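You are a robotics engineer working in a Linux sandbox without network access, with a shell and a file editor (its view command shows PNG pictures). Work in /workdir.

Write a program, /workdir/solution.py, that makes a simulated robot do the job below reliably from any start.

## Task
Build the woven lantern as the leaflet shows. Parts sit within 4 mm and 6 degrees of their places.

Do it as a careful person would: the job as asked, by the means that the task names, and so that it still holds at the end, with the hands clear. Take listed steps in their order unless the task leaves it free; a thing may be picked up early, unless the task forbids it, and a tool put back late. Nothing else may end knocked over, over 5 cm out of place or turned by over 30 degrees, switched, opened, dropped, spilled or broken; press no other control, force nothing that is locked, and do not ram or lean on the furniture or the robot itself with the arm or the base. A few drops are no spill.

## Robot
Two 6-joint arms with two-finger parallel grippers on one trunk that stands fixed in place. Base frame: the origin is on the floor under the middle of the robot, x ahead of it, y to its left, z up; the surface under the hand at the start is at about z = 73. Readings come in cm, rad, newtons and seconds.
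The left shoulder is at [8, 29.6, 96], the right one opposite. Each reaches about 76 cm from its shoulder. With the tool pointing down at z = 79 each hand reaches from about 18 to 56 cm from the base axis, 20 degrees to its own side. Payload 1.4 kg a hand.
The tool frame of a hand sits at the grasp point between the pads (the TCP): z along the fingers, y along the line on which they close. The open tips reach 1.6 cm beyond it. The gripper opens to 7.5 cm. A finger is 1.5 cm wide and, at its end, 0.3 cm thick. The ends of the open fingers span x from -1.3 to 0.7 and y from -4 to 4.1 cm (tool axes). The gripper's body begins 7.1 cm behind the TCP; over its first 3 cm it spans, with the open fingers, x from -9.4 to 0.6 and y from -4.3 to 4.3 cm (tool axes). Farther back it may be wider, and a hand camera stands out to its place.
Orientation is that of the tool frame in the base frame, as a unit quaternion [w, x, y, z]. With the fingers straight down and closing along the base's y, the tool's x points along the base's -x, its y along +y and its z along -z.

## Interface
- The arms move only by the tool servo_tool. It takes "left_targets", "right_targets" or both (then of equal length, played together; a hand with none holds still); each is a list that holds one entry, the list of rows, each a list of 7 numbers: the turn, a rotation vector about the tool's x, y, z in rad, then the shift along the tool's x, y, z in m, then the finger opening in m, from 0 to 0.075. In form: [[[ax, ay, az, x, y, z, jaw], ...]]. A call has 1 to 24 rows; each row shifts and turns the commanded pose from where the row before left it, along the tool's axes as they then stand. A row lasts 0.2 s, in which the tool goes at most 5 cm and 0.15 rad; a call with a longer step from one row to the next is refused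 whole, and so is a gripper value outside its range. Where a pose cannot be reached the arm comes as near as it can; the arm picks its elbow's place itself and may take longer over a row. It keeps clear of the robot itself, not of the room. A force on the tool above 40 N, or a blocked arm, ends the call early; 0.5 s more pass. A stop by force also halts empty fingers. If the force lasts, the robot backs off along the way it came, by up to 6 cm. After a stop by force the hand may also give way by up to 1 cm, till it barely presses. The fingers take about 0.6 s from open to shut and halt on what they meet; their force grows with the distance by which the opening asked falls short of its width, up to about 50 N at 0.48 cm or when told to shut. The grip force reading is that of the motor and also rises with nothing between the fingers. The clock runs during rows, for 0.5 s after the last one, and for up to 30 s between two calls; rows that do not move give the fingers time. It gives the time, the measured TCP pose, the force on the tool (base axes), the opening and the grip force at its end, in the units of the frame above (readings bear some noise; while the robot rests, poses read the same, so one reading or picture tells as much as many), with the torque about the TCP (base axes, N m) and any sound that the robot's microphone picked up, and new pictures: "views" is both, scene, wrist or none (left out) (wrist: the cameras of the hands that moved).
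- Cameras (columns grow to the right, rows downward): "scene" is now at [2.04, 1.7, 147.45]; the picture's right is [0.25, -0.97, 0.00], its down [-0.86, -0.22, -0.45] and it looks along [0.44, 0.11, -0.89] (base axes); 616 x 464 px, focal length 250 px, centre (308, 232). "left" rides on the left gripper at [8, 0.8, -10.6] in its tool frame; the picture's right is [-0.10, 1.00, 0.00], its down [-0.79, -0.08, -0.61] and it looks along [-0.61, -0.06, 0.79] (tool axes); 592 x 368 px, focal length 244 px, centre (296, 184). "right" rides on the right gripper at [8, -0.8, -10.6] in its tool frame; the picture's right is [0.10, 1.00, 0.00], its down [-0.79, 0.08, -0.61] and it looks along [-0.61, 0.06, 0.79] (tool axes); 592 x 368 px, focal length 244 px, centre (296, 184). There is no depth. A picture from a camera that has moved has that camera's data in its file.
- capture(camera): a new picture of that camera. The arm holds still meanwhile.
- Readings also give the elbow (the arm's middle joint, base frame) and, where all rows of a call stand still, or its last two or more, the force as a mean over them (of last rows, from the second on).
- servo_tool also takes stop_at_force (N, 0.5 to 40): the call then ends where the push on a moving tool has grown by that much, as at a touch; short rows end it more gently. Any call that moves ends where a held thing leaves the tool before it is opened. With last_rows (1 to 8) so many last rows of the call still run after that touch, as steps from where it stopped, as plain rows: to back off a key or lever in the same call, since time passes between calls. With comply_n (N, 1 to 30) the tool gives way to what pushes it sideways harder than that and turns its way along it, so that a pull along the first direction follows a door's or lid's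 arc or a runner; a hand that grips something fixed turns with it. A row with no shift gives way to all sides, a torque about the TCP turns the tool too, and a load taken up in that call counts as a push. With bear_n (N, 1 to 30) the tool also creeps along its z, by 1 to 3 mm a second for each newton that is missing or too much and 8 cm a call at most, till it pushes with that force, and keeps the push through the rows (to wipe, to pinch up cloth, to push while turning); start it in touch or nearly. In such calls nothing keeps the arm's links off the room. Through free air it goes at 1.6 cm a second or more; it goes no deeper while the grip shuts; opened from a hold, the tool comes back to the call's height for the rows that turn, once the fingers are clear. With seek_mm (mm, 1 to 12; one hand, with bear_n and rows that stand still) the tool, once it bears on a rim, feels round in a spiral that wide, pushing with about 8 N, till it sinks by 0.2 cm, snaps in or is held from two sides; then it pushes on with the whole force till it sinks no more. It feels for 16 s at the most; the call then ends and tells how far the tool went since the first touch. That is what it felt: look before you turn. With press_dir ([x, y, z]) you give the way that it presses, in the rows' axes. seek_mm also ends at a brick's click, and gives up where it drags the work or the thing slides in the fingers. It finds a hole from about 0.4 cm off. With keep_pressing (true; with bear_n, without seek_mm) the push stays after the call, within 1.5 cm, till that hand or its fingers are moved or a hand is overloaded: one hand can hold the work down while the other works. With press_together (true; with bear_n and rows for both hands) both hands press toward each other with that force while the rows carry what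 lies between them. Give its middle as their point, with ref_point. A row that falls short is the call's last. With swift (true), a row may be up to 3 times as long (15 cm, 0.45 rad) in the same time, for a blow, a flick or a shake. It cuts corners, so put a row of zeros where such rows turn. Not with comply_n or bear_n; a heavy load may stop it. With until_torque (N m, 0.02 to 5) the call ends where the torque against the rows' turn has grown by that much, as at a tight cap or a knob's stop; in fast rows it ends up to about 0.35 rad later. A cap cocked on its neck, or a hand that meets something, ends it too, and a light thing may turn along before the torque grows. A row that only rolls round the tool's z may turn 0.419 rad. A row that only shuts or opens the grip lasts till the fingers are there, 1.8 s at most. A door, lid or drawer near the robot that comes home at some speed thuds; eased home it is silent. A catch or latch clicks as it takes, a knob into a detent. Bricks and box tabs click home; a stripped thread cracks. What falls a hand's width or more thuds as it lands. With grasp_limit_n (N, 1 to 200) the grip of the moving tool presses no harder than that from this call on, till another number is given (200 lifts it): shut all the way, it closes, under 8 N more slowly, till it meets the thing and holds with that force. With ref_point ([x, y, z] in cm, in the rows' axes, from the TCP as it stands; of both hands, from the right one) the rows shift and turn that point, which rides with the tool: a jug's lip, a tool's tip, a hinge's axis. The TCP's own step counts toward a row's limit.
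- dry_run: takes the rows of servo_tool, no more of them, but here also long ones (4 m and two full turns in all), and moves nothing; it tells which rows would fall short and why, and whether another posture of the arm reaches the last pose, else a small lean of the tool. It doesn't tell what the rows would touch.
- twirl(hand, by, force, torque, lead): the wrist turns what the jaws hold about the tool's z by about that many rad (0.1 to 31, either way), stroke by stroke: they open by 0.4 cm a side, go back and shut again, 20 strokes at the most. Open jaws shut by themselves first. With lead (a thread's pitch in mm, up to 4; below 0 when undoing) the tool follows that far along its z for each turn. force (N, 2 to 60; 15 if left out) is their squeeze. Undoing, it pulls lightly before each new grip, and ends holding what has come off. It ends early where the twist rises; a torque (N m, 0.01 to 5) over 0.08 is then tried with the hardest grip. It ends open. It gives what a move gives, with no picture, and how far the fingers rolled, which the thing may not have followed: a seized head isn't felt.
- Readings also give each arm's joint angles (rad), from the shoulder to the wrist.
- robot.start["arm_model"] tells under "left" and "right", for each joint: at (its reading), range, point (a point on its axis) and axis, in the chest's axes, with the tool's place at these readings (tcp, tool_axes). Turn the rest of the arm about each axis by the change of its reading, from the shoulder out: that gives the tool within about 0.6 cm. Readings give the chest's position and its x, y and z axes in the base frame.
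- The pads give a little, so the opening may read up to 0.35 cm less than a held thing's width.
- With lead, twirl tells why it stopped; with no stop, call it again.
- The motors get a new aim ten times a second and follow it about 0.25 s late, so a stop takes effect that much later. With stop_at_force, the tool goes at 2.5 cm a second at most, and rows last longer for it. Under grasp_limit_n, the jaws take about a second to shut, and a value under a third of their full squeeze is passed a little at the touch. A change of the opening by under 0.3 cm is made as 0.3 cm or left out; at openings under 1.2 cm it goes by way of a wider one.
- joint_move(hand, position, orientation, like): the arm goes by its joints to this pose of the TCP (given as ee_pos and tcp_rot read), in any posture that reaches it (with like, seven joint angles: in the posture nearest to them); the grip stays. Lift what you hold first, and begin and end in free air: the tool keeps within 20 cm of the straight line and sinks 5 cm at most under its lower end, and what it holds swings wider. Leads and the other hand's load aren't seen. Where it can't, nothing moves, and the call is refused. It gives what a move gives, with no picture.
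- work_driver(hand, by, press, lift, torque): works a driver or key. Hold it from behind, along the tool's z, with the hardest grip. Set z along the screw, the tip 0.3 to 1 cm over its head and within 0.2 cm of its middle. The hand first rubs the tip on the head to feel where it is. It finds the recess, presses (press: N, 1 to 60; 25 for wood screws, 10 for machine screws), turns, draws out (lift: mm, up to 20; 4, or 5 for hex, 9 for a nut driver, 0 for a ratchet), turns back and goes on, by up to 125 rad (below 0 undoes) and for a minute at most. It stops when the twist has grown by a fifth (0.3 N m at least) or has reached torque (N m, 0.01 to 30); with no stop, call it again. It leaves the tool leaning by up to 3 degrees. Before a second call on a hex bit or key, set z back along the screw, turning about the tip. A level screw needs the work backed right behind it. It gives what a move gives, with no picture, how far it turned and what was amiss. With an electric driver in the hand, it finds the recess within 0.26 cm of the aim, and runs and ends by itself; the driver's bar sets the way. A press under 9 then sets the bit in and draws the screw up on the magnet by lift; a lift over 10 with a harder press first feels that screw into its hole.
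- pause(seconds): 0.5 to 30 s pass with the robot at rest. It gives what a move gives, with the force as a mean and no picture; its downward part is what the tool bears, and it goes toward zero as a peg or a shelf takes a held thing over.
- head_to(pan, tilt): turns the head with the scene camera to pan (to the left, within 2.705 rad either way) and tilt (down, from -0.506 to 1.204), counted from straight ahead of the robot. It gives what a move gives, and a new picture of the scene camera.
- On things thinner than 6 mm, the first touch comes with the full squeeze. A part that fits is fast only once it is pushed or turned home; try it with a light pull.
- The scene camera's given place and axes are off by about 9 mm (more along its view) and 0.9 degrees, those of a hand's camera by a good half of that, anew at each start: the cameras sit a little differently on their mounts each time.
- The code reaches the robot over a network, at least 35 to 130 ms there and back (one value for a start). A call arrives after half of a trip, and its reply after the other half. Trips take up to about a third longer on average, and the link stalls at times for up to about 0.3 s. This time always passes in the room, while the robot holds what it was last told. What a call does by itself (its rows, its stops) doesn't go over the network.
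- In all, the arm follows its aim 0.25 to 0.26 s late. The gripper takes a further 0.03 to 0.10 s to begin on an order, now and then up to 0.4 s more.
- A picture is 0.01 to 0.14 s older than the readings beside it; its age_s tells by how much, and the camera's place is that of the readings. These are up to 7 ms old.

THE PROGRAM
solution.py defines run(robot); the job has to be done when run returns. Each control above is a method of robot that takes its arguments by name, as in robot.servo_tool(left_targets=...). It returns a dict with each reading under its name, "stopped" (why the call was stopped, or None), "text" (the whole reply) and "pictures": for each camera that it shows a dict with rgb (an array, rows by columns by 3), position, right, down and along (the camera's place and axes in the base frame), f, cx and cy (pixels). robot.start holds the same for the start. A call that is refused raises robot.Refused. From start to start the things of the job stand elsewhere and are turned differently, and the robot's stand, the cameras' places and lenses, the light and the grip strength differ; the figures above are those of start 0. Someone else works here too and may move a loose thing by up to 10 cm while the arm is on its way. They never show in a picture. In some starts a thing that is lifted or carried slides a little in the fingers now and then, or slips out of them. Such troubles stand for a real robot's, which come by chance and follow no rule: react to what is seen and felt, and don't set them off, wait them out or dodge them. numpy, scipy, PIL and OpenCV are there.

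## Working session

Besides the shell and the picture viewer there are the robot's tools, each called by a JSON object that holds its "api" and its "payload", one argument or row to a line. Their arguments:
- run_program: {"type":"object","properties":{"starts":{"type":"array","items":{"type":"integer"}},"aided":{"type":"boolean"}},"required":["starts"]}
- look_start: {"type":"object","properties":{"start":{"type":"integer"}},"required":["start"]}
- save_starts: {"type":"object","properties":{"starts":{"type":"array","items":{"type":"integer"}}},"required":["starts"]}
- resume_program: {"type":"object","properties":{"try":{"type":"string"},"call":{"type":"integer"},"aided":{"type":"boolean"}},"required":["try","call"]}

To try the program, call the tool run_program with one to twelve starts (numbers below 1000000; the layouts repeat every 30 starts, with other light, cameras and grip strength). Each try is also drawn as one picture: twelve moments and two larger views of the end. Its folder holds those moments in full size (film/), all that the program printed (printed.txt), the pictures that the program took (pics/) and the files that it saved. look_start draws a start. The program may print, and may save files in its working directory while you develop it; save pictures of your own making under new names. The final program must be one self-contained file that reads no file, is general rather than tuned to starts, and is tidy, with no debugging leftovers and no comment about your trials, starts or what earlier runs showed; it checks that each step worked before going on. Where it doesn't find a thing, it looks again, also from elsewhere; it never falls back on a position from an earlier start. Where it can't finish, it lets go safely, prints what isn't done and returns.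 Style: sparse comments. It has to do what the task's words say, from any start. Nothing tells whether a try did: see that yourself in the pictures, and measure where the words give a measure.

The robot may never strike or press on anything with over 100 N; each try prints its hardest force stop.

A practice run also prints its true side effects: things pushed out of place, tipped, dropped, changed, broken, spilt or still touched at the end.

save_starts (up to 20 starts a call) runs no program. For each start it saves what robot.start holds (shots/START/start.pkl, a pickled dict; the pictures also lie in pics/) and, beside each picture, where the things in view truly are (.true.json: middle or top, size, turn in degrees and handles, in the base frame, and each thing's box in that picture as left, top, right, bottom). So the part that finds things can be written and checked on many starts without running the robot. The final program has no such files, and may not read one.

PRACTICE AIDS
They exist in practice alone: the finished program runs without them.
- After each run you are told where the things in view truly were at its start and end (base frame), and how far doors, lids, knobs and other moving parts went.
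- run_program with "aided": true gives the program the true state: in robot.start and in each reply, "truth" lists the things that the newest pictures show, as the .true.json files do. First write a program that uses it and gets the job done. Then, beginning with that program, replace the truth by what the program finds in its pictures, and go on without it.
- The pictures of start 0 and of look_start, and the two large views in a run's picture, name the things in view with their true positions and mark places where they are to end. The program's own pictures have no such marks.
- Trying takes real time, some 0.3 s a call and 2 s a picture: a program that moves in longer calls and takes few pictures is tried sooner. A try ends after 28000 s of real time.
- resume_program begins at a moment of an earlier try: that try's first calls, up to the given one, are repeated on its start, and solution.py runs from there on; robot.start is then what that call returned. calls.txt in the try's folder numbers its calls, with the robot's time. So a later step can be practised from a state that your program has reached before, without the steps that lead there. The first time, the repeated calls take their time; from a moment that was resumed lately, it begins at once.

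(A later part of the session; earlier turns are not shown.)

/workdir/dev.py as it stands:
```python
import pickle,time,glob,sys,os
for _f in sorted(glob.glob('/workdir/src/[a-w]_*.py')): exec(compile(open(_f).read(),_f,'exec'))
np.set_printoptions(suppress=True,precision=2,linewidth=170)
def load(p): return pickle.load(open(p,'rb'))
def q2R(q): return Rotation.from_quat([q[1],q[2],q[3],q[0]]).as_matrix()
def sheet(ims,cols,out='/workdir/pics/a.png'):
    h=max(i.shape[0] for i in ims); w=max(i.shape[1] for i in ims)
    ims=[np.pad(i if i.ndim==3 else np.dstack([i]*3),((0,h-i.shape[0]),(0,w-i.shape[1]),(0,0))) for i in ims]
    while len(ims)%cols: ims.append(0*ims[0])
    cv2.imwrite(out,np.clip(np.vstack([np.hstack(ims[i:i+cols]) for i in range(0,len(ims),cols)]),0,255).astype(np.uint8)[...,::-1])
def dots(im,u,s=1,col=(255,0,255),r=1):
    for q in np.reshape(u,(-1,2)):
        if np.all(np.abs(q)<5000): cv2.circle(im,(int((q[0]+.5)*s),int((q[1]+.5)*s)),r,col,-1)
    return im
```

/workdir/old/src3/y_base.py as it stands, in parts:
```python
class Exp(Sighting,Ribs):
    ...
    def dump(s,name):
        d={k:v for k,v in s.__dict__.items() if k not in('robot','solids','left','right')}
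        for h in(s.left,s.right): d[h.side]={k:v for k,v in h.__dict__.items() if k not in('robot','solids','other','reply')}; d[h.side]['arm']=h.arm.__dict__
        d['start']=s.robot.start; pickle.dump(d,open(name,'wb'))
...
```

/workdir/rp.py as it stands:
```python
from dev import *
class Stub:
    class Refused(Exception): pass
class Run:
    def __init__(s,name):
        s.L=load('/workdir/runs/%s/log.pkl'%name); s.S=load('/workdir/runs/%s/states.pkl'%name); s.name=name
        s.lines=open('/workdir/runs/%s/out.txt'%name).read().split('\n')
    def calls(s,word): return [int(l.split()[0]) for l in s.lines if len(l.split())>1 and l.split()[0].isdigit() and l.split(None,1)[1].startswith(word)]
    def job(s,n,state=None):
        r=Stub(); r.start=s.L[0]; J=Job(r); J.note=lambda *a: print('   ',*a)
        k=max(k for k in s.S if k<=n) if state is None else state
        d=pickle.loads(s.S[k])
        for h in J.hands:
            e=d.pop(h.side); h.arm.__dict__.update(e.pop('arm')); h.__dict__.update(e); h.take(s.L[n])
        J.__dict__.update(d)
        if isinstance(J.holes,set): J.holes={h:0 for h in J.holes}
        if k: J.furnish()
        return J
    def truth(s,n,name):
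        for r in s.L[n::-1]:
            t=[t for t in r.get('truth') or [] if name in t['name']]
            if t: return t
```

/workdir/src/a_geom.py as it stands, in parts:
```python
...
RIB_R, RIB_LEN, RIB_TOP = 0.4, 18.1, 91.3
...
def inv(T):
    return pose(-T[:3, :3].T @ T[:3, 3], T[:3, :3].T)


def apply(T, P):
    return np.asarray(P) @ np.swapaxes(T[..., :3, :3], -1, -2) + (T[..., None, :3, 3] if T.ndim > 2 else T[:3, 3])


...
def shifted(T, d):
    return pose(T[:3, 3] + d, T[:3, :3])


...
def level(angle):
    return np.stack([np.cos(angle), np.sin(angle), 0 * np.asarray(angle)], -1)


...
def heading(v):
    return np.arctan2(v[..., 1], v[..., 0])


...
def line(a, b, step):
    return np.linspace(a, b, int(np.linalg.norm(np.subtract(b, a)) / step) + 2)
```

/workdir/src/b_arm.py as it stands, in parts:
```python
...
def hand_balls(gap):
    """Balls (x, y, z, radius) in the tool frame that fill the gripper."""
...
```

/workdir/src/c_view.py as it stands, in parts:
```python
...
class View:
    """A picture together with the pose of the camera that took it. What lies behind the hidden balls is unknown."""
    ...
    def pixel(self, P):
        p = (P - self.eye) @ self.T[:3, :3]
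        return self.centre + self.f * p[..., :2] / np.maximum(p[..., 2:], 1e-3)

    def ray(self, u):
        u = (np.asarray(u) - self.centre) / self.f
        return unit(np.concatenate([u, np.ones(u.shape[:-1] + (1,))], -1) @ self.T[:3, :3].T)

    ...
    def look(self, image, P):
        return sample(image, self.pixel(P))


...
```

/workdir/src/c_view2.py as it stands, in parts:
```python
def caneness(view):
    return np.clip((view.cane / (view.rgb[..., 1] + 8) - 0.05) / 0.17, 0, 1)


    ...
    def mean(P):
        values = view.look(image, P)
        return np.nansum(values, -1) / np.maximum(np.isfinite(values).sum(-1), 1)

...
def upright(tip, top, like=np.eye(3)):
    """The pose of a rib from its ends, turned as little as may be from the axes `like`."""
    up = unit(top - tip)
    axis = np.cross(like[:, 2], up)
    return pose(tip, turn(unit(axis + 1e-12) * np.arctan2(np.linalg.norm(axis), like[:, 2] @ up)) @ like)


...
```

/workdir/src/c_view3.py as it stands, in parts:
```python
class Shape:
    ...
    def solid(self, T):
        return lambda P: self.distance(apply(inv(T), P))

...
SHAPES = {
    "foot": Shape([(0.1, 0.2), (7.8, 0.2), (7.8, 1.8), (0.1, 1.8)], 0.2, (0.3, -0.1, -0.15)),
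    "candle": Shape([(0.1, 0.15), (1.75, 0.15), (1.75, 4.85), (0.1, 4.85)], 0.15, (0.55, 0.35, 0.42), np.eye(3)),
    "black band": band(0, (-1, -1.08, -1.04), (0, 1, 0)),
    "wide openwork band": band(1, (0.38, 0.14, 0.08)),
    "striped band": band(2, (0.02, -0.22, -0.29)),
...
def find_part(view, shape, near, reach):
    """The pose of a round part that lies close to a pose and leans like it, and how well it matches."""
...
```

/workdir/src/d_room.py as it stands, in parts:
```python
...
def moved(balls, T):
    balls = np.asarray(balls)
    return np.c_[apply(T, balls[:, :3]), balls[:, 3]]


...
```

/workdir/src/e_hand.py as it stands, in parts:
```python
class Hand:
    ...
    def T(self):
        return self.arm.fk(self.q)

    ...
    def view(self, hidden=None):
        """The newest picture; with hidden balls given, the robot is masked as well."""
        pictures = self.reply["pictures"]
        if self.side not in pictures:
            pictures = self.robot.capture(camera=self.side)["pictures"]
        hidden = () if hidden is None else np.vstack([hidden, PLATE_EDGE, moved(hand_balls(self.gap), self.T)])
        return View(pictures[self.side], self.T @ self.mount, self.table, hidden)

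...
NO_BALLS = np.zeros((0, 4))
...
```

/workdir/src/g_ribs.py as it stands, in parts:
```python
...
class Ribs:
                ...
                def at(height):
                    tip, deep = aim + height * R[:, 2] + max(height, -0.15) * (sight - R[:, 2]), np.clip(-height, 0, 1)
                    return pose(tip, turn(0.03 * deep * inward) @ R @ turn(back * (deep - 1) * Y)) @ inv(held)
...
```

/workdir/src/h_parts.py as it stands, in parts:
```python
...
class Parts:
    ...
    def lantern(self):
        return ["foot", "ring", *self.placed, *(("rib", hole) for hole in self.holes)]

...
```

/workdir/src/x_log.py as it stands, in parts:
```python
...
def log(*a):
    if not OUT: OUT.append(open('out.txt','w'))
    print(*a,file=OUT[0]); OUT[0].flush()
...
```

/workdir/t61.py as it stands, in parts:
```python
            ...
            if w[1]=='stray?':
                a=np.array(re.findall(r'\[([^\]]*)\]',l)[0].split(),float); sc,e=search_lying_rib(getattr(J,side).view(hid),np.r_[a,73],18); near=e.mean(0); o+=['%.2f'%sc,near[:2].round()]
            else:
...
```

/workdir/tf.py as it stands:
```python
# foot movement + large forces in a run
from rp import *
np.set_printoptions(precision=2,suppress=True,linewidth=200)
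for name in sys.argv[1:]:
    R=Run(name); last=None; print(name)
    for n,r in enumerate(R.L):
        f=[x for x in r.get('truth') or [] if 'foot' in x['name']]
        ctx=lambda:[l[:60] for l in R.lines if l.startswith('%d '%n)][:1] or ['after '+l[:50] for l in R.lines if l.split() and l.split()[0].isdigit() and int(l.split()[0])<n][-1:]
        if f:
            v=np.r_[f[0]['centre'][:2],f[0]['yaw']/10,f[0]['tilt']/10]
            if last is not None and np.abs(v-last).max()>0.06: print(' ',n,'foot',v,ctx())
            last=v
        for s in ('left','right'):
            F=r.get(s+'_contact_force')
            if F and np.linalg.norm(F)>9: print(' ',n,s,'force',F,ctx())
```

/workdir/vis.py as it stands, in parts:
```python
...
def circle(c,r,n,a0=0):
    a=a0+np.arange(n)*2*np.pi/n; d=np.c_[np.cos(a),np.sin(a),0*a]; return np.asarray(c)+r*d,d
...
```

```bash
cd /workdir; grep -vE "sight|survey|stops so far|   top|STEP" runs/039_start89/out.txt | awk '$1>=30 || $1=="#"' | grep -v "   in " | cut -c1-170 | head -60; python3 tf.py 039_start89 | cut -c1-150 | head -30
```

```text
32 candle [ 0.09 -0.03  0.02] 0.75
33 rack left 3 [-0.06  0.16 18.1 ] 1.616000841919816
38 over 0 7.1 [ 0.08  0.1  -0.  ] 1.0 [ 5.09 -0.03 16.61] [-0.43  0.   -0.63] 0.93 True
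58 count [0] [-0.01]
59 rack left 2 [ 0.06  0.09 18.1 ] 1.6375411787082212
65 over 7 0.83 [ 0.01 -0.06 -0.  ] 1.0 [ 4.93 -0.   16.75] [-0.49 -0.   -0.52] 0.88 True
85 count [0, 7] [ 0.13 -0.18]
86 rack left 7 [ 0.12  0.31 18.1 ] 1.816813789953171
91 over 1 0.67 [ 0.04  0.16 -0.  ] 1.0 [ 5.02 -0.04 16.62] [-0.46  0.   -0.63] 0.88 True
115 count [0, 1, 7] [ 0.22  0.02 -0.24]
116 rack left 1 [ 0.04  0.   18.1 ] 1.9066075401582152
121 over 6 0.48 [ 0.13 -0.16 -0.  ] 1.0 [ 4.94 -0.06 16.54] [-0.49  0.   -0.73] 0.89 True
140 count [0, 1, 6, 7] [0.23 0.11 0.16 0.29]
141 rack left 6 [ 0.08  0.05 18.1 ] 1.780369646203313
147 over 2 0.64 [-0.01  0.23 -0.  ] 1.0 [ 4.85  0.   16.6 ] [-0.46 -0.   -0.7 ] 0.65 True
166 count [0, 1, 2, 6, 7] [ 0.33 -0.31 -0.1   0.21  0.31]
167 rack left 0 [ 0.14 -0.23 18.1 ] 1.902041431414041
172 over 5 0.74 [0.13 0.   0.  ] 1.0 [ 4.68 -0.02 16.65] [-0.43  0.   -0.72] 0.93 True
191 count [0, 1, 2, 5, 6, 7] [ 0.39 -0.41 -0.07  0.06  0.5   0.36]
192 rack left 5 [ 0.3  -0.33 18.09] 1.9964878022781432
198 over 3 0.43 [ 0.08 -0.03 -0.  ] 1.0 [ 4.01  0.03 16.26] [-0.66 -0.   -1.23] 0.92 True
216 count [0, 1, 2, 3, 5, 6, 7] [ 0.41 -0.46 -0.88 -0.3   0.05  0.58  0.46]
217 rack left 4 [ 0.36 -0.4  18.09] 1.9910491909912182
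223 over 4 0.65 [0.05 0.   0.  ] 1.0 [ 5.34 -0.01 15.58] [-0.82 -0.   -1.44] 0.95 True
241 count [0, 1, 2, 3, 4, 5, 6, 7] [ 0.48 -0.59 -0.88 -0.52  0.3   0.46  0.63  0.51]
243 locate left black band [-0.48  1.18  0.35] 0.8779540029393524
244 pick left black band [0.04 0.49 0.15] 0.66 51.529513511944586 48.973538629984496
248 TROUBLE add_ring Trouble('the left arm was held up')
253 foot [-0.    0.    0.    0.01 -0.15 -0.2 ] 0.49107142857142855
254 count [0, 1, 2, 3, 4, 5, 6, 7] [ 0.51 -0.63 -0.9  -0.59  0.58  0.48  0.62  0.53]
256 locate left black band [-4.   1.8  0. ] -0.26661585259623827
257 locate left black band [ 0.6 -3.   0. ] -0.27791912148147824
258 locate left black band [-3.2  3.6  0. ] -0.2649600337250158
258 fallen black band [20.01 62.9  76.93] [-0.    0.54  0.84] 0.0745480539223887
262 locate left black band [-0.69 -0.56  0.19] 0.3814463973334059
263 locate left black band [-0.14 -0.42  0.34] 0.4636175423891089
264 locate left black band [-0.34 -0.63  0.17] 0.48569215445749764
264 fallen black band [33.03 16.11 74.09] [-0.2   0.02  0.98] 0.7472252232390186
265 pick left black band [-0.03 -0.14  0.02] 0.61 -24.896724431938512 30.12892260452221
269 held black band 0.47 [ 0.03 -0.04 -0.02 -0.4  -0.35  0.1 ] 0.61
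269 TROUBLE add_ring Trouble('there is no free way for the arm')
271 set down left black band [33. 59. 73.]
274 held black band 0.47 [-0.01  0.03  0.01  0.23  0.25 -0.48] 0.7
Traceback (most recent call last):
  File "solution.py", line 2045, in run
    try: final_run(robot)
         ~~~~~~~~~^^^^^^^
  File "solution.py", line 1991, in run
    job.build()
    ~~~~~~~~~^^
  File "solution.py", line 1949, in build
    self.attempt(self.add_ring, name)
    ~~~~~~~~~~~~^^^^^^^^^^^^^^^^^^^^^
  File "solution.py", line 2030, in attempt
    return _attempt(s,step,*args)
  File "solution.py", line 1957, in attempt
    self.recover()
    ~~~~~~~~~~~~^^
  File "solution.py", line 1971, in recover
    self.set_down(hand)
039_start89
  246 left force [-3.7, -6.5, 11.2] ['after 244 pick left black band [0.04 0.49 0.15] 0.66 51.']
  247 left force [-7.4, -11.4, 16.5] ['after 244 pick left black band [0.04 0.49 0.15] 0.66 51.']
  272 foot [43.  17.  -5.5  0. ] ['after 271 set down left black band [33. 59. 73.]']
  273 foot [ 37.6  42.5 -12.    0. ] ['after 271 set down left black band [33. 59. 73.]']
  274 foot [ 37.6  42.6 -12.    0. ] ['274 held black band 0.47 [-0.01  0.03  0.01  0.23  0.25 -0.4']
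  275 foot [ 37.6  42.6 -12.1   0. ] ['after 274 held black band 0.47 [-0.01  0.03  0.01  0.23 ']
  275 left force [-2.3, -1.8, 13.7] ['after 274 held black band 0.47 [-0.01  0.03  0.01  0.23 ']
  276 left force [-3.0, -3.6, 21.8] ['after 274 held black band 0.47 [-0.01  0.03  0.01  0.23 ']
```

```bash
cd /workdir; python3 - <<'E'
from rp import *
R=Run('039_start121')
for n in range(39,60):
    t=R.L[n].get('truth')
    r=[(x['centre'],x.get('tilt')) for x in t or [] if 'rib' in x['name'] and not(x['centre'][2]==82.5 and x.get('tilt',0)<1)]
    print(n,r,R.L[n]['left_finger_gap'],R.L[n]['left_ee_pos'],R.L[n]['left_contact_force'],list(R.L[n]['pictures']))
ims=[]
for n in (39,44,74,86):
    p=R.L[n]['pictures']; ims.append(list(p.values())[0]['rgb'])
sheet(ims,2)
E
```

```text
39 [] 2.75 [45.2, -1.08, 94.43] [-1.9, 2.1, -1.2] ['left']
40 [] 2.75 [45.3, -0.93, 90.96] [2.0, -0.8, 0.3] []
41 [([45.4, -1.8, 82.6], 0)] 0.67 [45.3, -0.8, 90.79] [1.0, -1.7, -0.1] []
42 [([45.1, -1.4, 86.3], 2)] 0.68 [44.67, -0.27, 94.47] [-0.4, 0.2, -0.7] []
43 [([38.9, 14.2, 86.0], 11)] 0.68 [37.26, 15.35, 93.64] [1.3, -0.4, -0.4] []
44 [([36.9, 16.3, 84.8], 11)] 0.68 [35.25, 17.3, 92.46] [1.0, 0.2, 0.0] ['left']
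45 [([37.7, 16.2, 84.2], 7)] 0.68 [36.68, 17.39, 91.81] [-2.1, 0.4, 12.3] []
46 [([37.8, 16.2, 84.2], 7)] 0.68 [36.72, 17.36, 91.81] [-1.5, 1.1, 12.9] []
47 [([37.7, 16.2, 84.2], 7)] 0.68 [36.71, 17.53, 91.78] [-1.4, 0.1, 11.7] []
48 [([37.8, 16.2, 84.2], 8)] 0.68 [36.69, 17.49, 91.79] [-0.8, 0.4, 8.8] []
49 [([37.8, 16.2, 84.2], 8)] 0.68 [36.7, 17.56, 91.8] [-1.0, -0.6, 6.8] []
50 [([37.7, 16.2, 84.2], 8)] 0.68 [36.65, 17.55, 91.78] [-1.7, 0.5, 7.9] []
51 [([37.7, 16.2, 84.2], 8)] 0.68 [36.61, 17.66, 91.81] [-1.4, -0.2, 5.2] []
52 [([37.7, 16.4, 84.2], 9)] 0.68 [36.47, 17.79, 91.8] [-0.2, 0.4, 4.9] []
53 [([37.7, 16.4, 84.2], 9)] 0.68 [36.48, 17.77, 91.7] [-1.8, 0.8, 13.9] []
54 [([37.8, 16.3, 84.2], 8)] 0.68 [36.56, 17.56, 91.6] [-3.2, 2.3, 20.8] []
55 [([37.8, 16.1, 84.2], 8)] 0.68 [36.65, 17.34, 91.3] [-3.3, 1.1, 22.4] []
56 [([38.1, 15.8, 84.2], 6)] 0.68 [37.03, 16.85, 91.23] [-4.2, 1.5, 24.5] []
57 [([38.2, 15.6, 84.2], 5)] 0.68 [37.13, 16.65, 91.05] [-2.8, 1.1, 22.8] []
58 [([38.3, 15.4, 84.2], 5)] 0.68 [37.51, 16.16, 91.53] [-3.5, 0.1, 18.7] []
59 [([37.4, 16.9, 84.2], 4)] 0.68 [36.71, 17.51, 91.93] [-0.7, -1.2, -0.4] []
```

View /workdir/pics/a.png

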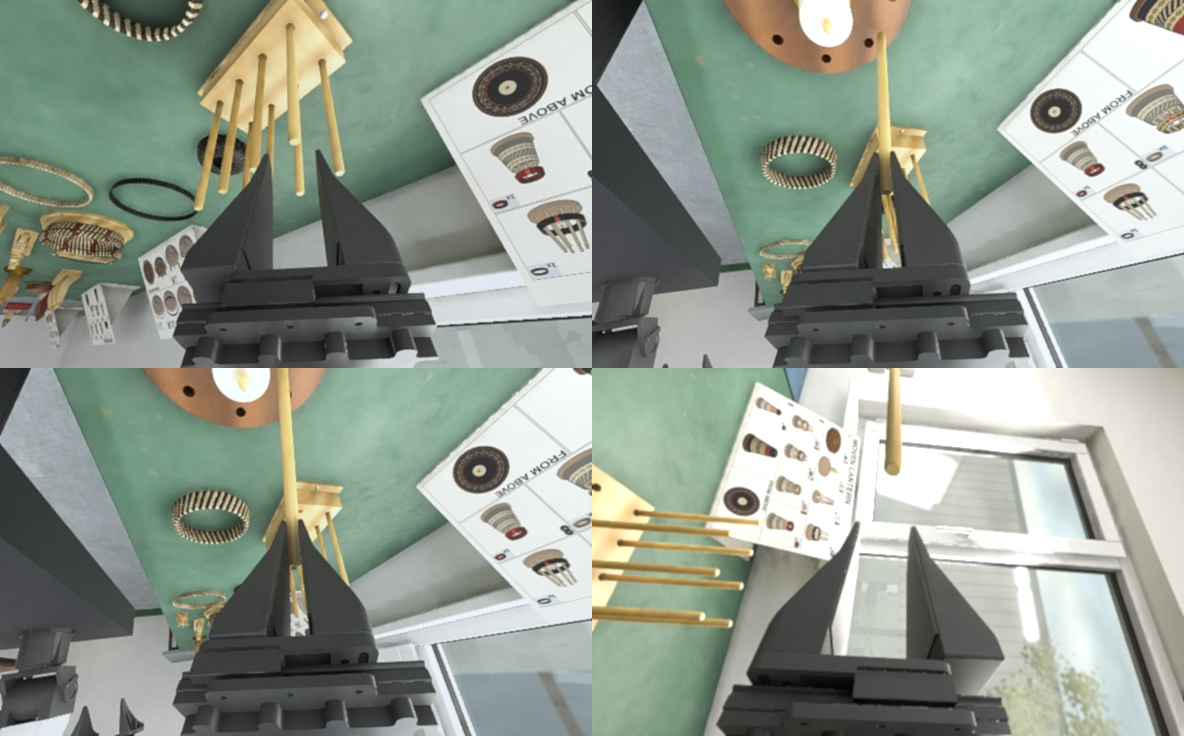

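```bash
cd /workdir; grep -E "^  # 24[5-9]" runs/039_start89/out.txt | cut -c1-400; python3 - <<'E'
from rp import *
R=Run('039_start89')
for n in range(243,274):
    t=R.L[n].get('truth')
    r=[(x['centre'],x.get('tilt')) for x in t or [] if 'black lantern band' in x['name']]
    if n<253 or n>263: print(n,r,R.L[n]['left_finger_gap'],R.L[n]['left_ee_pos'],R.L[n]['left_contact_force'],list(R.L[n]['pictures']))
ims=[]
for n in (243,244,262,265,269,274):
    p=R.L[n]['pictures']; ims.append(list(p.values())[0]['rgb'])
sheet(ims,2)
E
```

```text
  # 248 servo_tool stopped in row 1 (left hand): the force on the tool passed its limit at 40 N (the readings are from after the stop); the commanded pose is now the measured one ['stops so far: 1, the hardest at 40 N', 'stopped in row 1 (left hand): the force on the tool passed its limit at 40 N (the readings are from after the stop); the commanded pose is now the measured one']
  # 249 servo_tool None ['stops so far: 1, the hardest at 40 N']
243 [([27.6, 56.5, 74.5], 0)] 7.44 [23.9, 53.03, 85.59] [0.2, 1.0, 0.3] ['left']
244 [([27.6, 56.5, 74.5], 0)] 2.94 [21.18, 61.78, 81.39] [-0.1, -0.5, -0.2] ['left']
245 [([27.6, 56.5, 74.5], 0)] 2.94 [21.11, 62.21, 80.73] [-0.3, -1.0, 1.4] []
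246 [([27.6, 56.5, 74.5], 0)] 2.94 [20.9, 62.15, 77.02] [-3.7, -6.5, 11.2] []
247 [([27.6, 56.5, 74.5], 0)] 2.94 [20.93, 62.19, 76.99] [-7.4, -11.4, 16.5] []
248 [([27.5, 55.8, 74.5], 0)] 1.83 [21.11, 62.33, 77.02] [0.6, -0.4, -1.7] []
249 [([27.3, 56.0, 78.6], 3)] 0.56 [21.04, 62.35, 81.01] [0.1, -0.2, -0.9] []
250 [([27.3, 56.0, 78.6], 3)] 0.56 [21.08, 62.34, 81.01] [0.3, 0.8, -0.7] []
251 [([17.5, 50.9, 100.7], 52)] 0.56 [10.1, 53.94, 100.93] [0.6, -1.0, -1.0] []
252 [([17.5, 50.9, 100.7], 52)] 0.56 [10.1, 53.94, 100.93] [0.8, 0.5, -0.1] ['scene']
264 [([33.2, 17.3, 75.8], 11)] 7.5 [31.17, 24.45, 92.58] [-0.3, 0.4, -0.1] ['left']
265 [([33.2, 17.3, 75.8], 11)] 3.01 [35.06, 22.39, 82.79] [-0.5, 0.4, 1.0] ['left']
266 [([33.2, 17.3, 75.8], 11)] 3.01 [34.92, 22.21, 78.18] [0.2, 0.4, 1.7] []
267 [([33.2, 17.3, 75.8], 11)] 3.01 [35.03, 22.27, 77.91] [-0.8, 0.8, -0.9] []
268 [([32.9, 17.1, 75.9], 10)] 0.47 [35.08, 22.34, 77.92] [0.4, 0.0, 0.4] []
269 [([33.0, 17.1, 80.7], 11)] 0.47 [35.25, 22.33, 82.79] [0.6, 0.0, -1.4] ['left']
270 [([33.1, 17.1, 84.9], 11)] 0.47 [35.29, 22.39, 87.07] [0.1, -1.0, -1.1] []
271 [([33.1, 17.1, 85.0], 11)] 0.47 [35.29, 22.38, 87.08] [0.6, 0.0, 0.0] []
272 [([33.0, 24.7, 83.6], 7)] 0.47 [34.31, 31.2, 85.12] [-0.2, -0.9, 0.6] []
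273 [([35.3, 56.4, 79.9], 6)] 0.47 [29.94, 63.27, 81.45] [-1.4, -2.3, 2.0] []
```

View /workdir/pics/a.png

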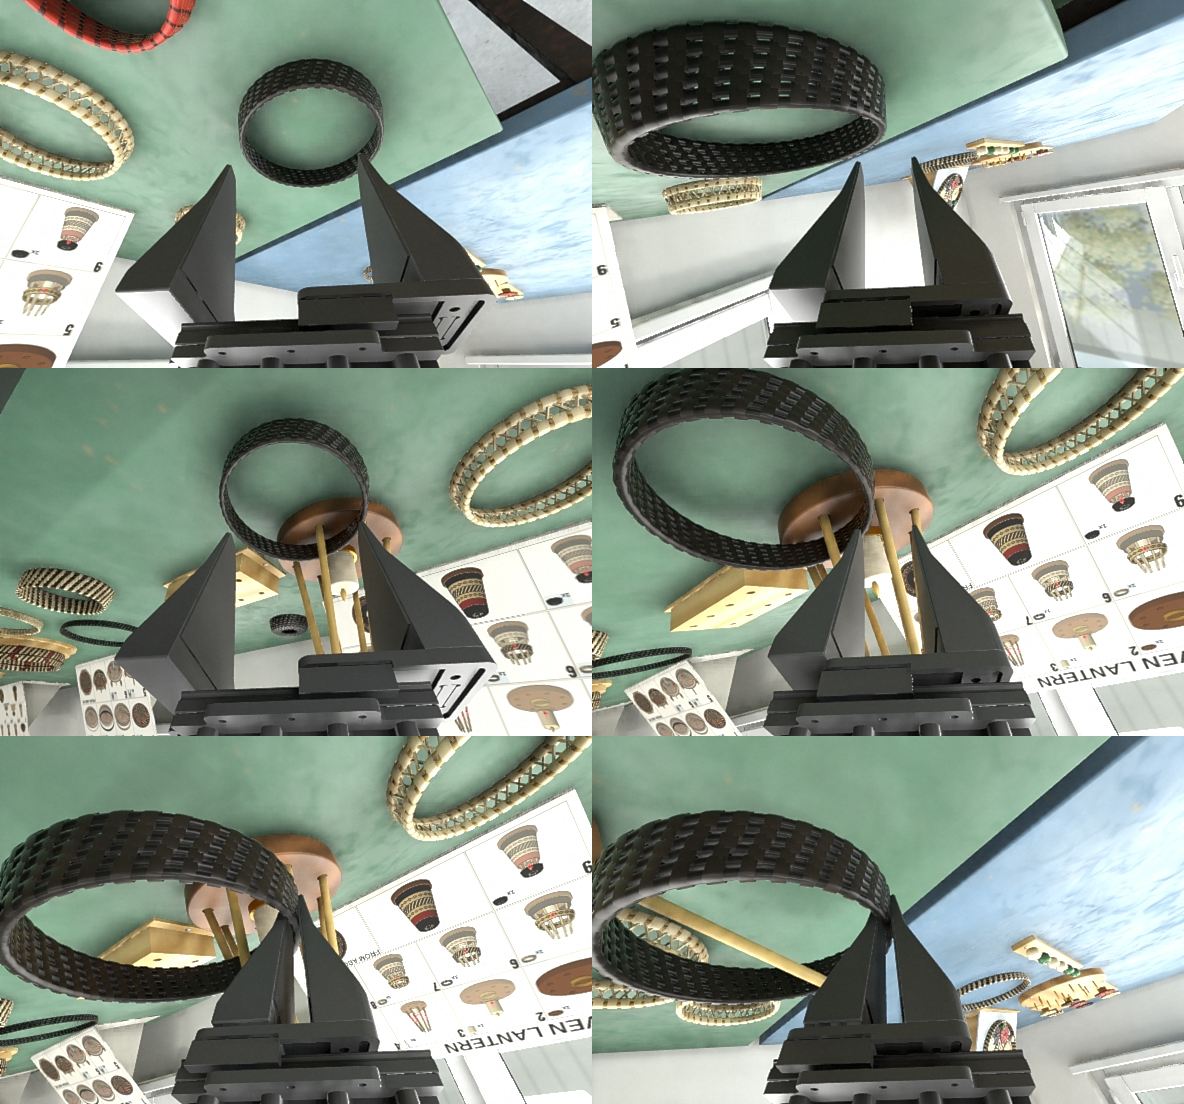

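```bash
cd /workdir; python3 - <<'E'
from rp import *
R=Run('039_start89')
sh=SHAPES['black band']
J=R.job(243); print(J.at['black band'][:3,3],J.foot[:3,3]); v=J.left.view(NO_BALLS); T,s=find_part(v,sh,J.at['black band'],4); print(T[:3,3],s)
J=R.job(244); v=J.left.view(NO_BALLS); T2,s=find_part(v,sh,T,2); print(T2[:3,3],s)
for n in (244,245,246,247,248,249):
    J=R.job(n); H=J.left.T; b=moved(hand_balls(J.left.gap),H); d=sh.solid(T2)(b[:,:3])-b[:,3]
    print(n,np.round(H[:3,3],2),np.round(H[:3,2],2),'band',round(d.min(),2),np.round(hand_balls(J.left.gap)[d.argmin()],1),'low',np.round(b[np.argmin(b[:,2]-b[:,3])],1),'maxy',np.round(b[np.argmax(b[:,1]+b[:,3]-100*(b[:,2]>80))],1), 'cam',np.round(b[-1],1), R.L[n]['left_ft_torque'])
# blue table edge
def pts(n,uv):
    v=R.job(n).left.view(); return v,[v.ray(np.array(u,float)) for u in uv]
for n in (243,244,274):
    v=R.job(n).left.view(); im=np.clip(v.rgb,0,255).astype(np.uint8).copy()
    for y in (62,64,66,68,70):
        P=line(np.array([14,y,73.]),np.array([60,y,73.]),.5); u=v.pixel(P)
        for p in u.astype(int): cv2.circle(im,tuple(p),1,(255,0,0) if y!=66 else (255,255,0),-1)
    globals().setdefault('ims',[]).append(im)
sheet(ims,2)
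E
```

```text
[26.83 54.42 73.  ] [44.03 16.02 75.  ]
[26.35 55.6  73.35] 0.8779540029393524
[26.39 56.09 73.49] 0.6586571543216706
244 [20.93 58.8  79.8 ] [ 0.39  0.67 -0.64] band 2.46 [ 0.5 -1.6  1.4  0.2] low [22.5 58.5 78.3  0.2] maxy [20.5 61.  79.7  0.2] cam [11.7 47.6 81.8  1.9] [-0.04, 0.0, 0.0]
245 [20.88 59.25 79.19] [ 0.39  0.67 -0.64] band 1.83 [ 0.5 -1.6  1.4  0.2] low [22.4 58.9 77.7  0.2] maxy [20.5 61.4 79.1  0.2] cam [11.7 48.  81.2  1.9] [-0.04, 0.0, 0.01]
246 [20.67 59.27 75.55] [ 0.39  0.67 -0.64] band 0.66 [ 0.2 -2.  -2.2  0.5] low [22.2 59.  74.   0.2] maxy [20.3 61.5 75.5  0.2] cam [11.4 48.1 77.5  1.9] [-0.25, -0.02, -0.09]
247 [20.75 59.42 75.59] [ 0.39  0.66 -0.64] band 0.72 [ 0.2 -2.  -2.2  0.5] low [22.3 59.1 74.1  0.2] maxy [20.3 61.6 75.5  0.2] cam [11.5 48.3 77.5  1.9] [-0.34, -0.09, -0.17]
248 [20.91 59.48 75.56] [ 0.39  0.67 -0.63] band 0.44 [ 0.2 -1.4 -2.2  0.5] low [22.  59.5 74.2  0.2] maxy [20.9 61.3 75.4  0.2] cam [11.7 48.3 77.5  1.9] [0.0, 0.05, 0.03]
249 [20.82 59.39 79.49] [ 0.39  0.66 -0.64] band 1.65 [ 0.5 -0.5  1.4  0.2] low [21.4 59.8 78.2  0.2] maxy [21.3 60.8 79.2  0.2] cam [11.6 48.2 81.5  1.9] [0.04, 0.02, 0.0]
```

View /workdir/pics/a.png

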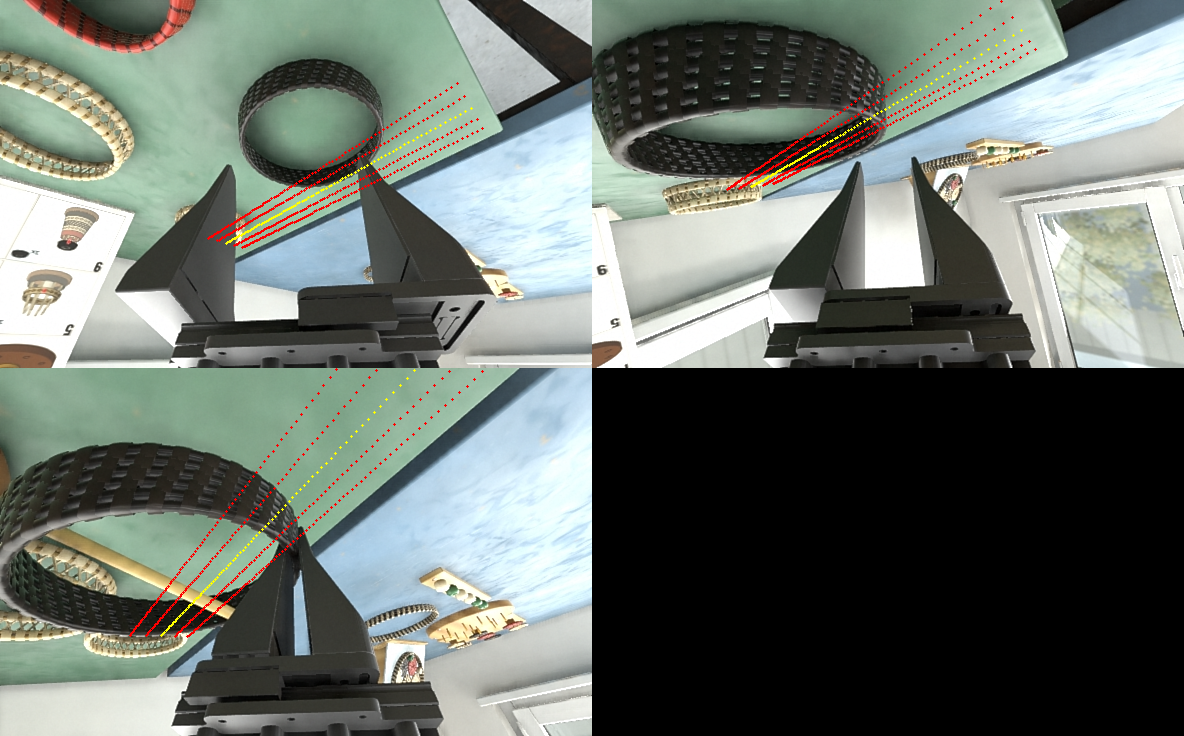

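```bash
cd /workdir
cat t52.py; python3 -c "
from dev import *
h=load('hover.pkl'); print(len(h),h[0].keys() if isinstance(h[0],dict) else type(h[0]))"; grep -n "def fit_outline" -A62 src/c_view.py
```

```text
from dev import *
S=load('hover.pkl'); D=[]; ims=[]
for i,s in enumerate(S):
    v=View(s['pic'],s['mount'],s['table']); T,q,ok=find_held_rib(v,s['held']); a,b=v.pixel(T[:3,3]),v.pixel(s['held'][:3,3]); D.append([*(a-b),q])
    if i%3==int(sys.argv[1]) or q<0.65:
        c=a.round().astype(int); x0,y0=max(c[0]-9,0),max(c[1]-9,0); k=8
        im=cv2.resize(np.clip(v.rgb[y0:y0+19,x0:x0+19]*1.2,0,255).astype(np.uint8),None,fx=k,fy=k,interpolation=cv2.INTER_CUBIC)
        dots(im,v.pixel(apply(T,RIB_R*around(12)))-[x0,y0],k,(0,255,255)); cv2.putText(im,s['name']+' %.2f'%q,(2,12),0,.4,(255,255,255)); ims.append(im)
D=np.array(D); print(np.percentile(D,[0,5,25,50,75,95,100],axis=0),len(ims)); sheet(ims[:60],10)
150 dict_keys(['name', 'pic', 'T', 'mount', 'table', 'held', 'mouth'])
68:def fit_outline(views, T, outline, reaches, spread, pivot=np.zeros(3)):
69-    """Moves a model from pose T until its outline lies on the pictures' edges.
70-
71-    outline(view, eye, reach) yields (image, least rise, points, tangents, directions of the rise) in the
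72-    model's frame; spread is how far it may turn about its pivot and shift. Returns the pose, its information
73-    matrix and the share of outline points that found their edge.
74-    """
75-    T = T @ pose(pivot)
76-    first, prior = T, np.diag(1 / np.square(spread))
77-
78-    def edges(view, reach):
79-        for image, least, P, along, rising in outline(view, apply(inv(T), view.eye) + pivot, reach):
80-            P = P - pivot
81-            u = view.pixel(apply(T, P))
82-            normal = unit(view.pixel(apply(T, P + 0.01 * along)) - u + 1e-12)[:, ::-1] * [1, -1]
83-            normal *= np.sign(np.sum(normal * (view.pixel(apply(T, P + 0.01 * rising)) - u), 1))[:, None]
84-            shift, rise = find_edges(image, u, normal, reach)
85-            yield np.c_[P, u + shift[:, None] * normal, normal, rise > least][np.isfinite(sample(view.red, u))]
86-
87-    def misses(view, found):
88-        P, edge, normal, _ = np.split(found[found[:, 7] > 0], [3, 5, 7], 1)
89-        world = apply(T, P)
90-        u, depth = view.pixel(world), (world - view.eye) @ view.T[:3, 2]
91-        slope = np.c_[view.f * normal, -np.sum(normal * (u - view.centre), 1)] / depth[:, None] @ view.T[:3, :3].T
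92-        return np.c_[np.cross(world - T[:3, 3], slope), slope, np.sum((edge - u) * normal, 1)]
93-
94-    for reach in reaches:
95-        found = [np.vstack([np.zeros((0, 8)), *edges(view, reach)]) for view in views]
96-        for _ in range(4):
97-            rows = np.vstack(list(map(misses, views, found)))
98-            J, miss = rows[:, :6], rows[:, 6]
99-            weight = 4 / (1 + (miss / (0.25 * reach)) ** 2)
100-            information = J.T @ (J * weight[:, None])
101-            T = nudged(T, np.linalg.solve(information + prior, J.T @ (weight * miss) - prior @ offset(first, T)))
102-    return T @ pose(-pivot), information, np.sum(np.abs(miss) < max(1, reach / 2)) / max(sum(map(len, found)), 20)
103-
104-
105-def rim(centre, radius, n):
106-    """Points, tangents and outward directions of a level circle."""
107-    out = around(n)
108-    return centre + radius * out, np.cross(Z, out), out
109-
110-
111-def fit_fingers(view, gap):
112-    """The tool's pose, and its information matrix, from the outline of the open fingers.
113-
114-    The view's pose is that of the camera in the tool frame, as it is read.
115-    """
116-    image, curves = np.log(view.rgb.max(2) + 10), []
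117-    for s in (-1, 1):
118-        z = np.linspace(1, -4.2, 24)
119-        curves.append((np.c_[FINGER_FRONT + 0 * z, s * (gap / 2 + np.interp(z, FINGER_Z, FINGER_THICK)), z], s * Y))
120-        z = np.linspace(1, -2.8, 16)
121-        x = np.interp(z, [-3, -2, -1, 0, 0.5, 1], [-3.72, -3.09, -2.45, -1.8, -1.36, -0.89])
122-        curves.append((np.c_[x, s * gap / 2 + 0 * z, z], -s * Y))
123-        curves.append((np.array([[FINGER_FRONT, s * (gap / 2 + y), 1.22] for y in (0.1, 0.15, 0.2)]), X + Z))
124-    P = np.vstack([c for c, _ in curves])
125-    along = np.vstack([np.gradient(c, axis=0) for c, _ in curves])
126-    out = np.vstack([unit(d) + 0 * c for c, d in curves])
127-    grid = np.mgrid[-1.2:1.21:0.15, -1.2:1.21:0.15, -1.8:1.81:0.3].reshape(3, -1).T @ view.T[:3, :3].T
128-    soft, moved = cv2.GaussianBlur(image, (0, 0), 1.5), P + grid[:, None]
129-    contrast = view.look(soft, moved + 0.17 * out) - view.look(soft, moved - 0.17 * out)
130-    guess = grid[np.nansum(np.clip(contrast, -0.6, 0.6), 1).argmax()]
```

```bash
cd /workdir; cat > t70.py <<'E'
# end-face set: (picture, found pose, error of reach from the truth of the rib's height when it bottoms out)
from rp import *
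import os,re
D=[]
for name in sorted(os.listdir('runs')):
    if name<'029' or name[:3] in('030','033','034','035') or not os.path.exists('runs/%s/states.pkl'%name): continue
    R=Run(name); last=None
    for l in R.lines:
        w=l.split()
        if len(w)>2 and w[1] in('rack','offer','stray'): last=w[1]
        if len(w)>2 and w[1]=='over':
            n=int(w[0]); a=[np.array(x.split(),float) for x in re.findall(r'\[([^\]]*)\]',l)]
            J=R.job(n); tip,top=a[1],a[2]
            ft=np.array(R.truth(n,'foot')[0]['centre'])
            ribs=[t for t in R.truth(n,'rib') if t['centre'][2]>83 and np.linalg.norm(np.array(t['centre'][:2])-ft[:2])<9]
            if not ribs: continue
            true_mid=ribs[0]['centre'][2]; mid=apply(J.left.T,(tip+top)/2)[2]
            D.append(dict(name='%s:%d'%(name.replace('_start','.'),n),pic=R.L[n]['pictures']['left'],mount=J.left.mount,table=J.left.table,tip=tip,top=top,err=mid-true_mid,src=last)); last='again'
pickle.dump(D,open('face.pkl','wb'))
for run in sorted({d['name'].split(':')[0] for d in D}):
    print(run,' '.join('%s%.2f/%+.2f'%(d['src'][0],d['top'][2],d['err']) for d in D if d['name'].startswith(run+':')))
E
python3 t70.py
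```

```text
029.50 r-0.64/-0.10 r-0.58/-0.15 r-0.56/-0.25 a-0.55/-0.22 a-0.53/-0.17 r-0.68/-0.20 r-0.72/-0.01 a-0.65/-0.24 r-0.74/-0.25 r-0.86/-0.18 r-0.56/-0.21
029.59 r-0.68/-0.14 a-0.67/-0.05 r-0.64/-0.15 r-0.84/-0.20 r-0.86/-0.18 r-0.82/-0.15 r-1.09/-0.21 r-1.21/-0.00 r-0.47/-0.80
031.66 r-0.74/-0.11 o-0.74/-0.31 o-0.92/-0.20 o-0.57/-0.09 o-0.53/-0.30 o-0.62/-0.25 o-0.88/-0.24 o-0.60/-0.30
032.74 o-0.66/+0.18 r-0.87/+0.31 a-0.92/+0.14 r-0.70/+0.34 a-0.68/+0.25 a-0.70/+0.33 o-0.66/+0.19 a-0.76/+0.24 a-0.69/+0.18 a-0.69/+0.12 a-0.59/+0.05 o-0.98/+0.20 o-0.99/+0.29 o-0.82/+2.05 a-0.87/+2.19 o-0.94/+2.56
036.104 r-1.06/+0.55 a-0.64/+0.09 r-0.28/+0.13 o-0.85/-0.07 a-0.87/+0.05 o-0.80/+0.05 o-0.60/-0.04 o-1.17/+0.19 o-1.52/+0.04 o-0.97/+0.23
036.91 r-0.56/+0.09 r-0.70/+0.01 o-0.50/-0.33 o-0.74/-0.28 o-0.45/-0.23 a-0.41/-0.36 a-0.41/-0.36 a-0.41/-0.33 a-0.29/-0.51 a-0.27/-0.65 a-0.30/-0.48 a-0.28/-0.57
037.100 r-0.73/-0.09 r-0.95/-0.08 r-0.92/-0.09 r-1.11/-0.09 o-0.51/-0.28 a-0.56/-0.15 o-0.78/-0.32 o-0.84/-0.07 o-0.76/-0.27
037.113 o-0.71/-0.32 o-0.62/-0.31 o-0.73/-0.28 o-0.63/-0.15 o-0.88/-0.10 o-0.94/-0.22 o-0.94/-0.17 o-0.97/-0.08
038.69 r-0.92/-0.03 a-0.97/+0.10 r-1.16/-0.04 o-0.79/-0.29 o-0.70/-0.14 o-0.57/-0.24 o-0.70/-0.17 o-0.70/-0.31
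038.89 r-0.60/-0.08 r-0.55/-0.23 a-0.55/-0.21 r-0.74/-0.24 r-0.81/-0.17 a-0.83/-0.18 r-0.91/-0.16 r-1.14/-0.09 r-1.17/+0.15
039.121 r-2.17/+1.38 a-1.31/+0.17
039.89 r-0.63/-0.16 r-0.52/-0.24 r-0.63/-0.11 r-0.73/-0.17 r-0.70/-0.24 r-0.72/-0.27 r-1.23/-0.10 r-1.44/+0.10
```

```bash
cd /workdir; cat > t71.py <<'E'
from dev import *
D=load('face.pkl'); ims=[]
pick=[d for i,d in enumerate(D) if d['name'].split(':')[0] in('039.121',) or (abs(d['err'])>.45 and d['src']!='again') or i%9==0]
for d in pick[:20]:
    v=View(d['pic'],d['mount'],d['table']); rib=upright(d['tip'],d['top'])
    c=v.pixel(np.array([-.5,0,-.7])).round().astype(int); k=4; x0,y0=c[0]-20,c[1]-45
    im=cv2.resize(np.clip(255*(v.rgb[y0:y0+90,x0:x0+40]/255)**.6,0,255).astype(np.uint8),None,fx=k,fy=k,interpolation=cv2.INTER_CUBIC)
    front=0.95*RIB_R*level(heading(apply(inv(rib),v.eye)))
    u=(v.pixel(apply(rib,front+RIB_LEN*Z))-[x0,y0]+.5)*k; cv2.line(im,(0,int(u[1])),(30,int(u[1])),(255,0,0),2)
    cv2.putText(im,d['name'],(2,12),0,.45,(0,0,255)); cv2.putText(im,'%+.2f'%d['err'],(2,28),0,.45,(0,0,255)); ims.append(im)
sheet(ims,8)
E
python3 t71.py
```

```text
(no output)
```

View /workdir/pics/a.png

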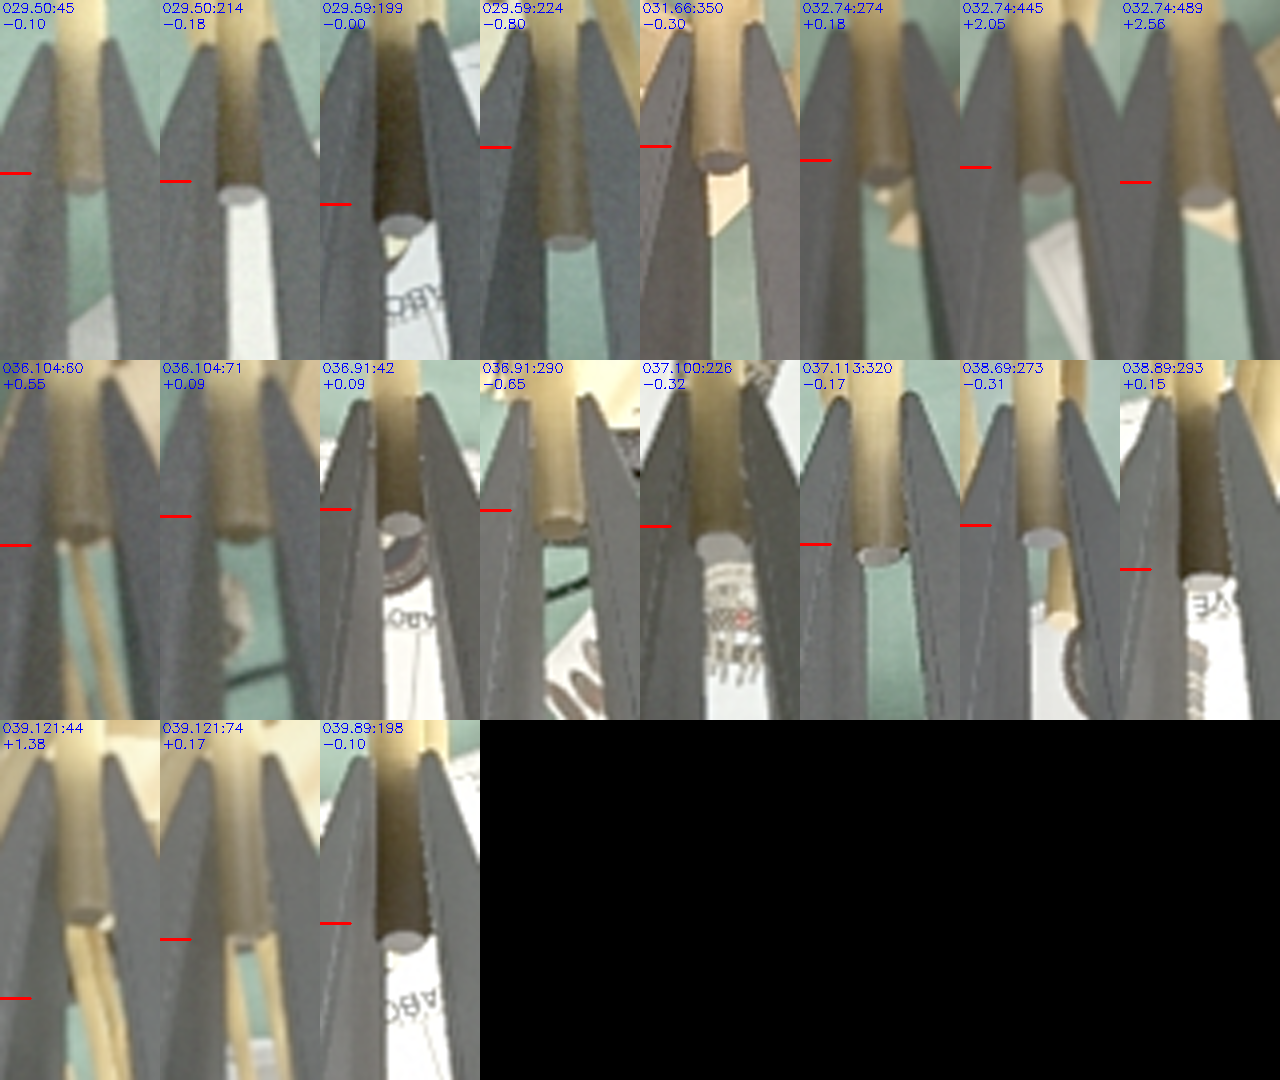

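```bash
cd /workdir; cat > t72.py <<'E'
from dev import *
def new(view, rib):
    slides = np.arange(-1.9, 1.9, 0.03)
    front = 0.95 * RIB_R * level(heading(apply(inv(rib), view.eye)) + np.array([[-0.4], [0], [0.4]]))
    red, blue = (view.look(view.rgb[..., k], apply(rib, front + (RIB_LEN + slides[:, None]) * Z)).mean(0) for k in (0, 2))
    greyer, lighter, brighter = (v[10:] - v[:-10] for v in (np.log((blue + 10) / (red + 10)), np.log(blue + 20), np.log(red + 20)))
    edge = np.maximum(greyer + 0.7 * np.maximum(lighter, 0), K*brighter) > 0.13 + 1.5 / (blue[:-10] + 10)
    return slides[10 + edge.argmax()] if edge.any() else np.nan
D=load('face.pkl')
for K in (0,1,1.5):
    out={}
    for d in D:
        v=View(d['pic'],d['mount'],d['table']); rib=upright(d['tip'],d['top']); up=rib[:3,2]
        s0=(-0.7-d['top'][2])/up[2]; s=new(v,shifted(rib,s0*up))
        out.setdefault(d['name'].split(':')[0],[]).append((d['err']+(s+s0)*0.98,d['name']))
    res=[(round(e-np.median([x[0] for x in l]),2),n) for l in out.values() for e,n in l if n not in('032.74:445','032.74:458','032.74:489') and e<2]
    print(K,np.nanstd([r[0] for r in res]).round(3),[(float(a),b) for a,b in res if not abs(a)<.27])
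E
python3 t72.py
```

```text
0 0.163 [(0.56, '029.59:224'), (0.44, '036.104:60'), (0.55, '036.91:42'), (0.45, '036.91:70'), (0.32, '038.89:293'), (0.6, '039.121:44'), (-0.6, '039.121:74'), (0.3, '039.89:223')]
1 0.142 [(0.56, '029.59:224'), (0.44, '036.104:60'), (0.55, '036.91:42'), (0.45, '036.91:70'), (0.32, '038.89:293'), (0.3, '039.89:223')]
1.5 0.142 [(0.56, '029.59:224'), (0.44, '036.104:60'), (0.55, '036.91:42'), (0.45, '036.91:70'), (0.32, '038.89:293'), (0.3, '039.89:223')]
```

```bash
cd /workdir; cat runs/03[6-9]*/out.txt | grep "   in " | awk '{h=$4; f=$NF; if (h>0.6) print f}' | sort -n | awk '{a[NR]=$1} END{print NR,a[1],a[int(NR*.5)],a[int(NR*.9)],a[int(NR*.95)],a[int(NR*.97)],a[int(NR*.99)]}'; cat runs/03[1-9]*/out.txt | grep " offer " | awk '{print $NF}' | sort -n | head -20 | cut -c1-4 | tr '\n' ' '
cat > t73.py <<'E'
from rp import *
R=Run('039_start121'); ims=[]
t=R.truth(86,'rib'); print([x for x in t if x['centre'][2]>90])
for n in (85,86):
    J=R.job(n,37); 
    print(list(R.L[n]['pictures']))
    ims.append(R.L[n]['pictures']['right']['rgb']); 
    v=View(R.L[n]['pictures']['right'],None,J.right.table); ims.append(np.dstack([255*caneness(v)]*3).astype(np.uint8))
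sheet(ims,2)
E
python3 t73.py
```

```text
178 -1.6 0.1 5.8 10.5 14.0 22.6
0.74 0.76 0.78 0.78 0.78 1.12 1.24 1.27 1.35 1.37 1.38 1.39 1.40 1.42 1.42 1.44 1.44 1.45 1.46 1.46 [{'name': 'cane rib', 'centre': [32.2, -0.9, 107.0], 'size': [0.8, 0.8, 18.1], 'yaw': 165.0, 'tilt': 90, 'foot_top_z': [106.4, 107.6]}]
['right']
['right']
```

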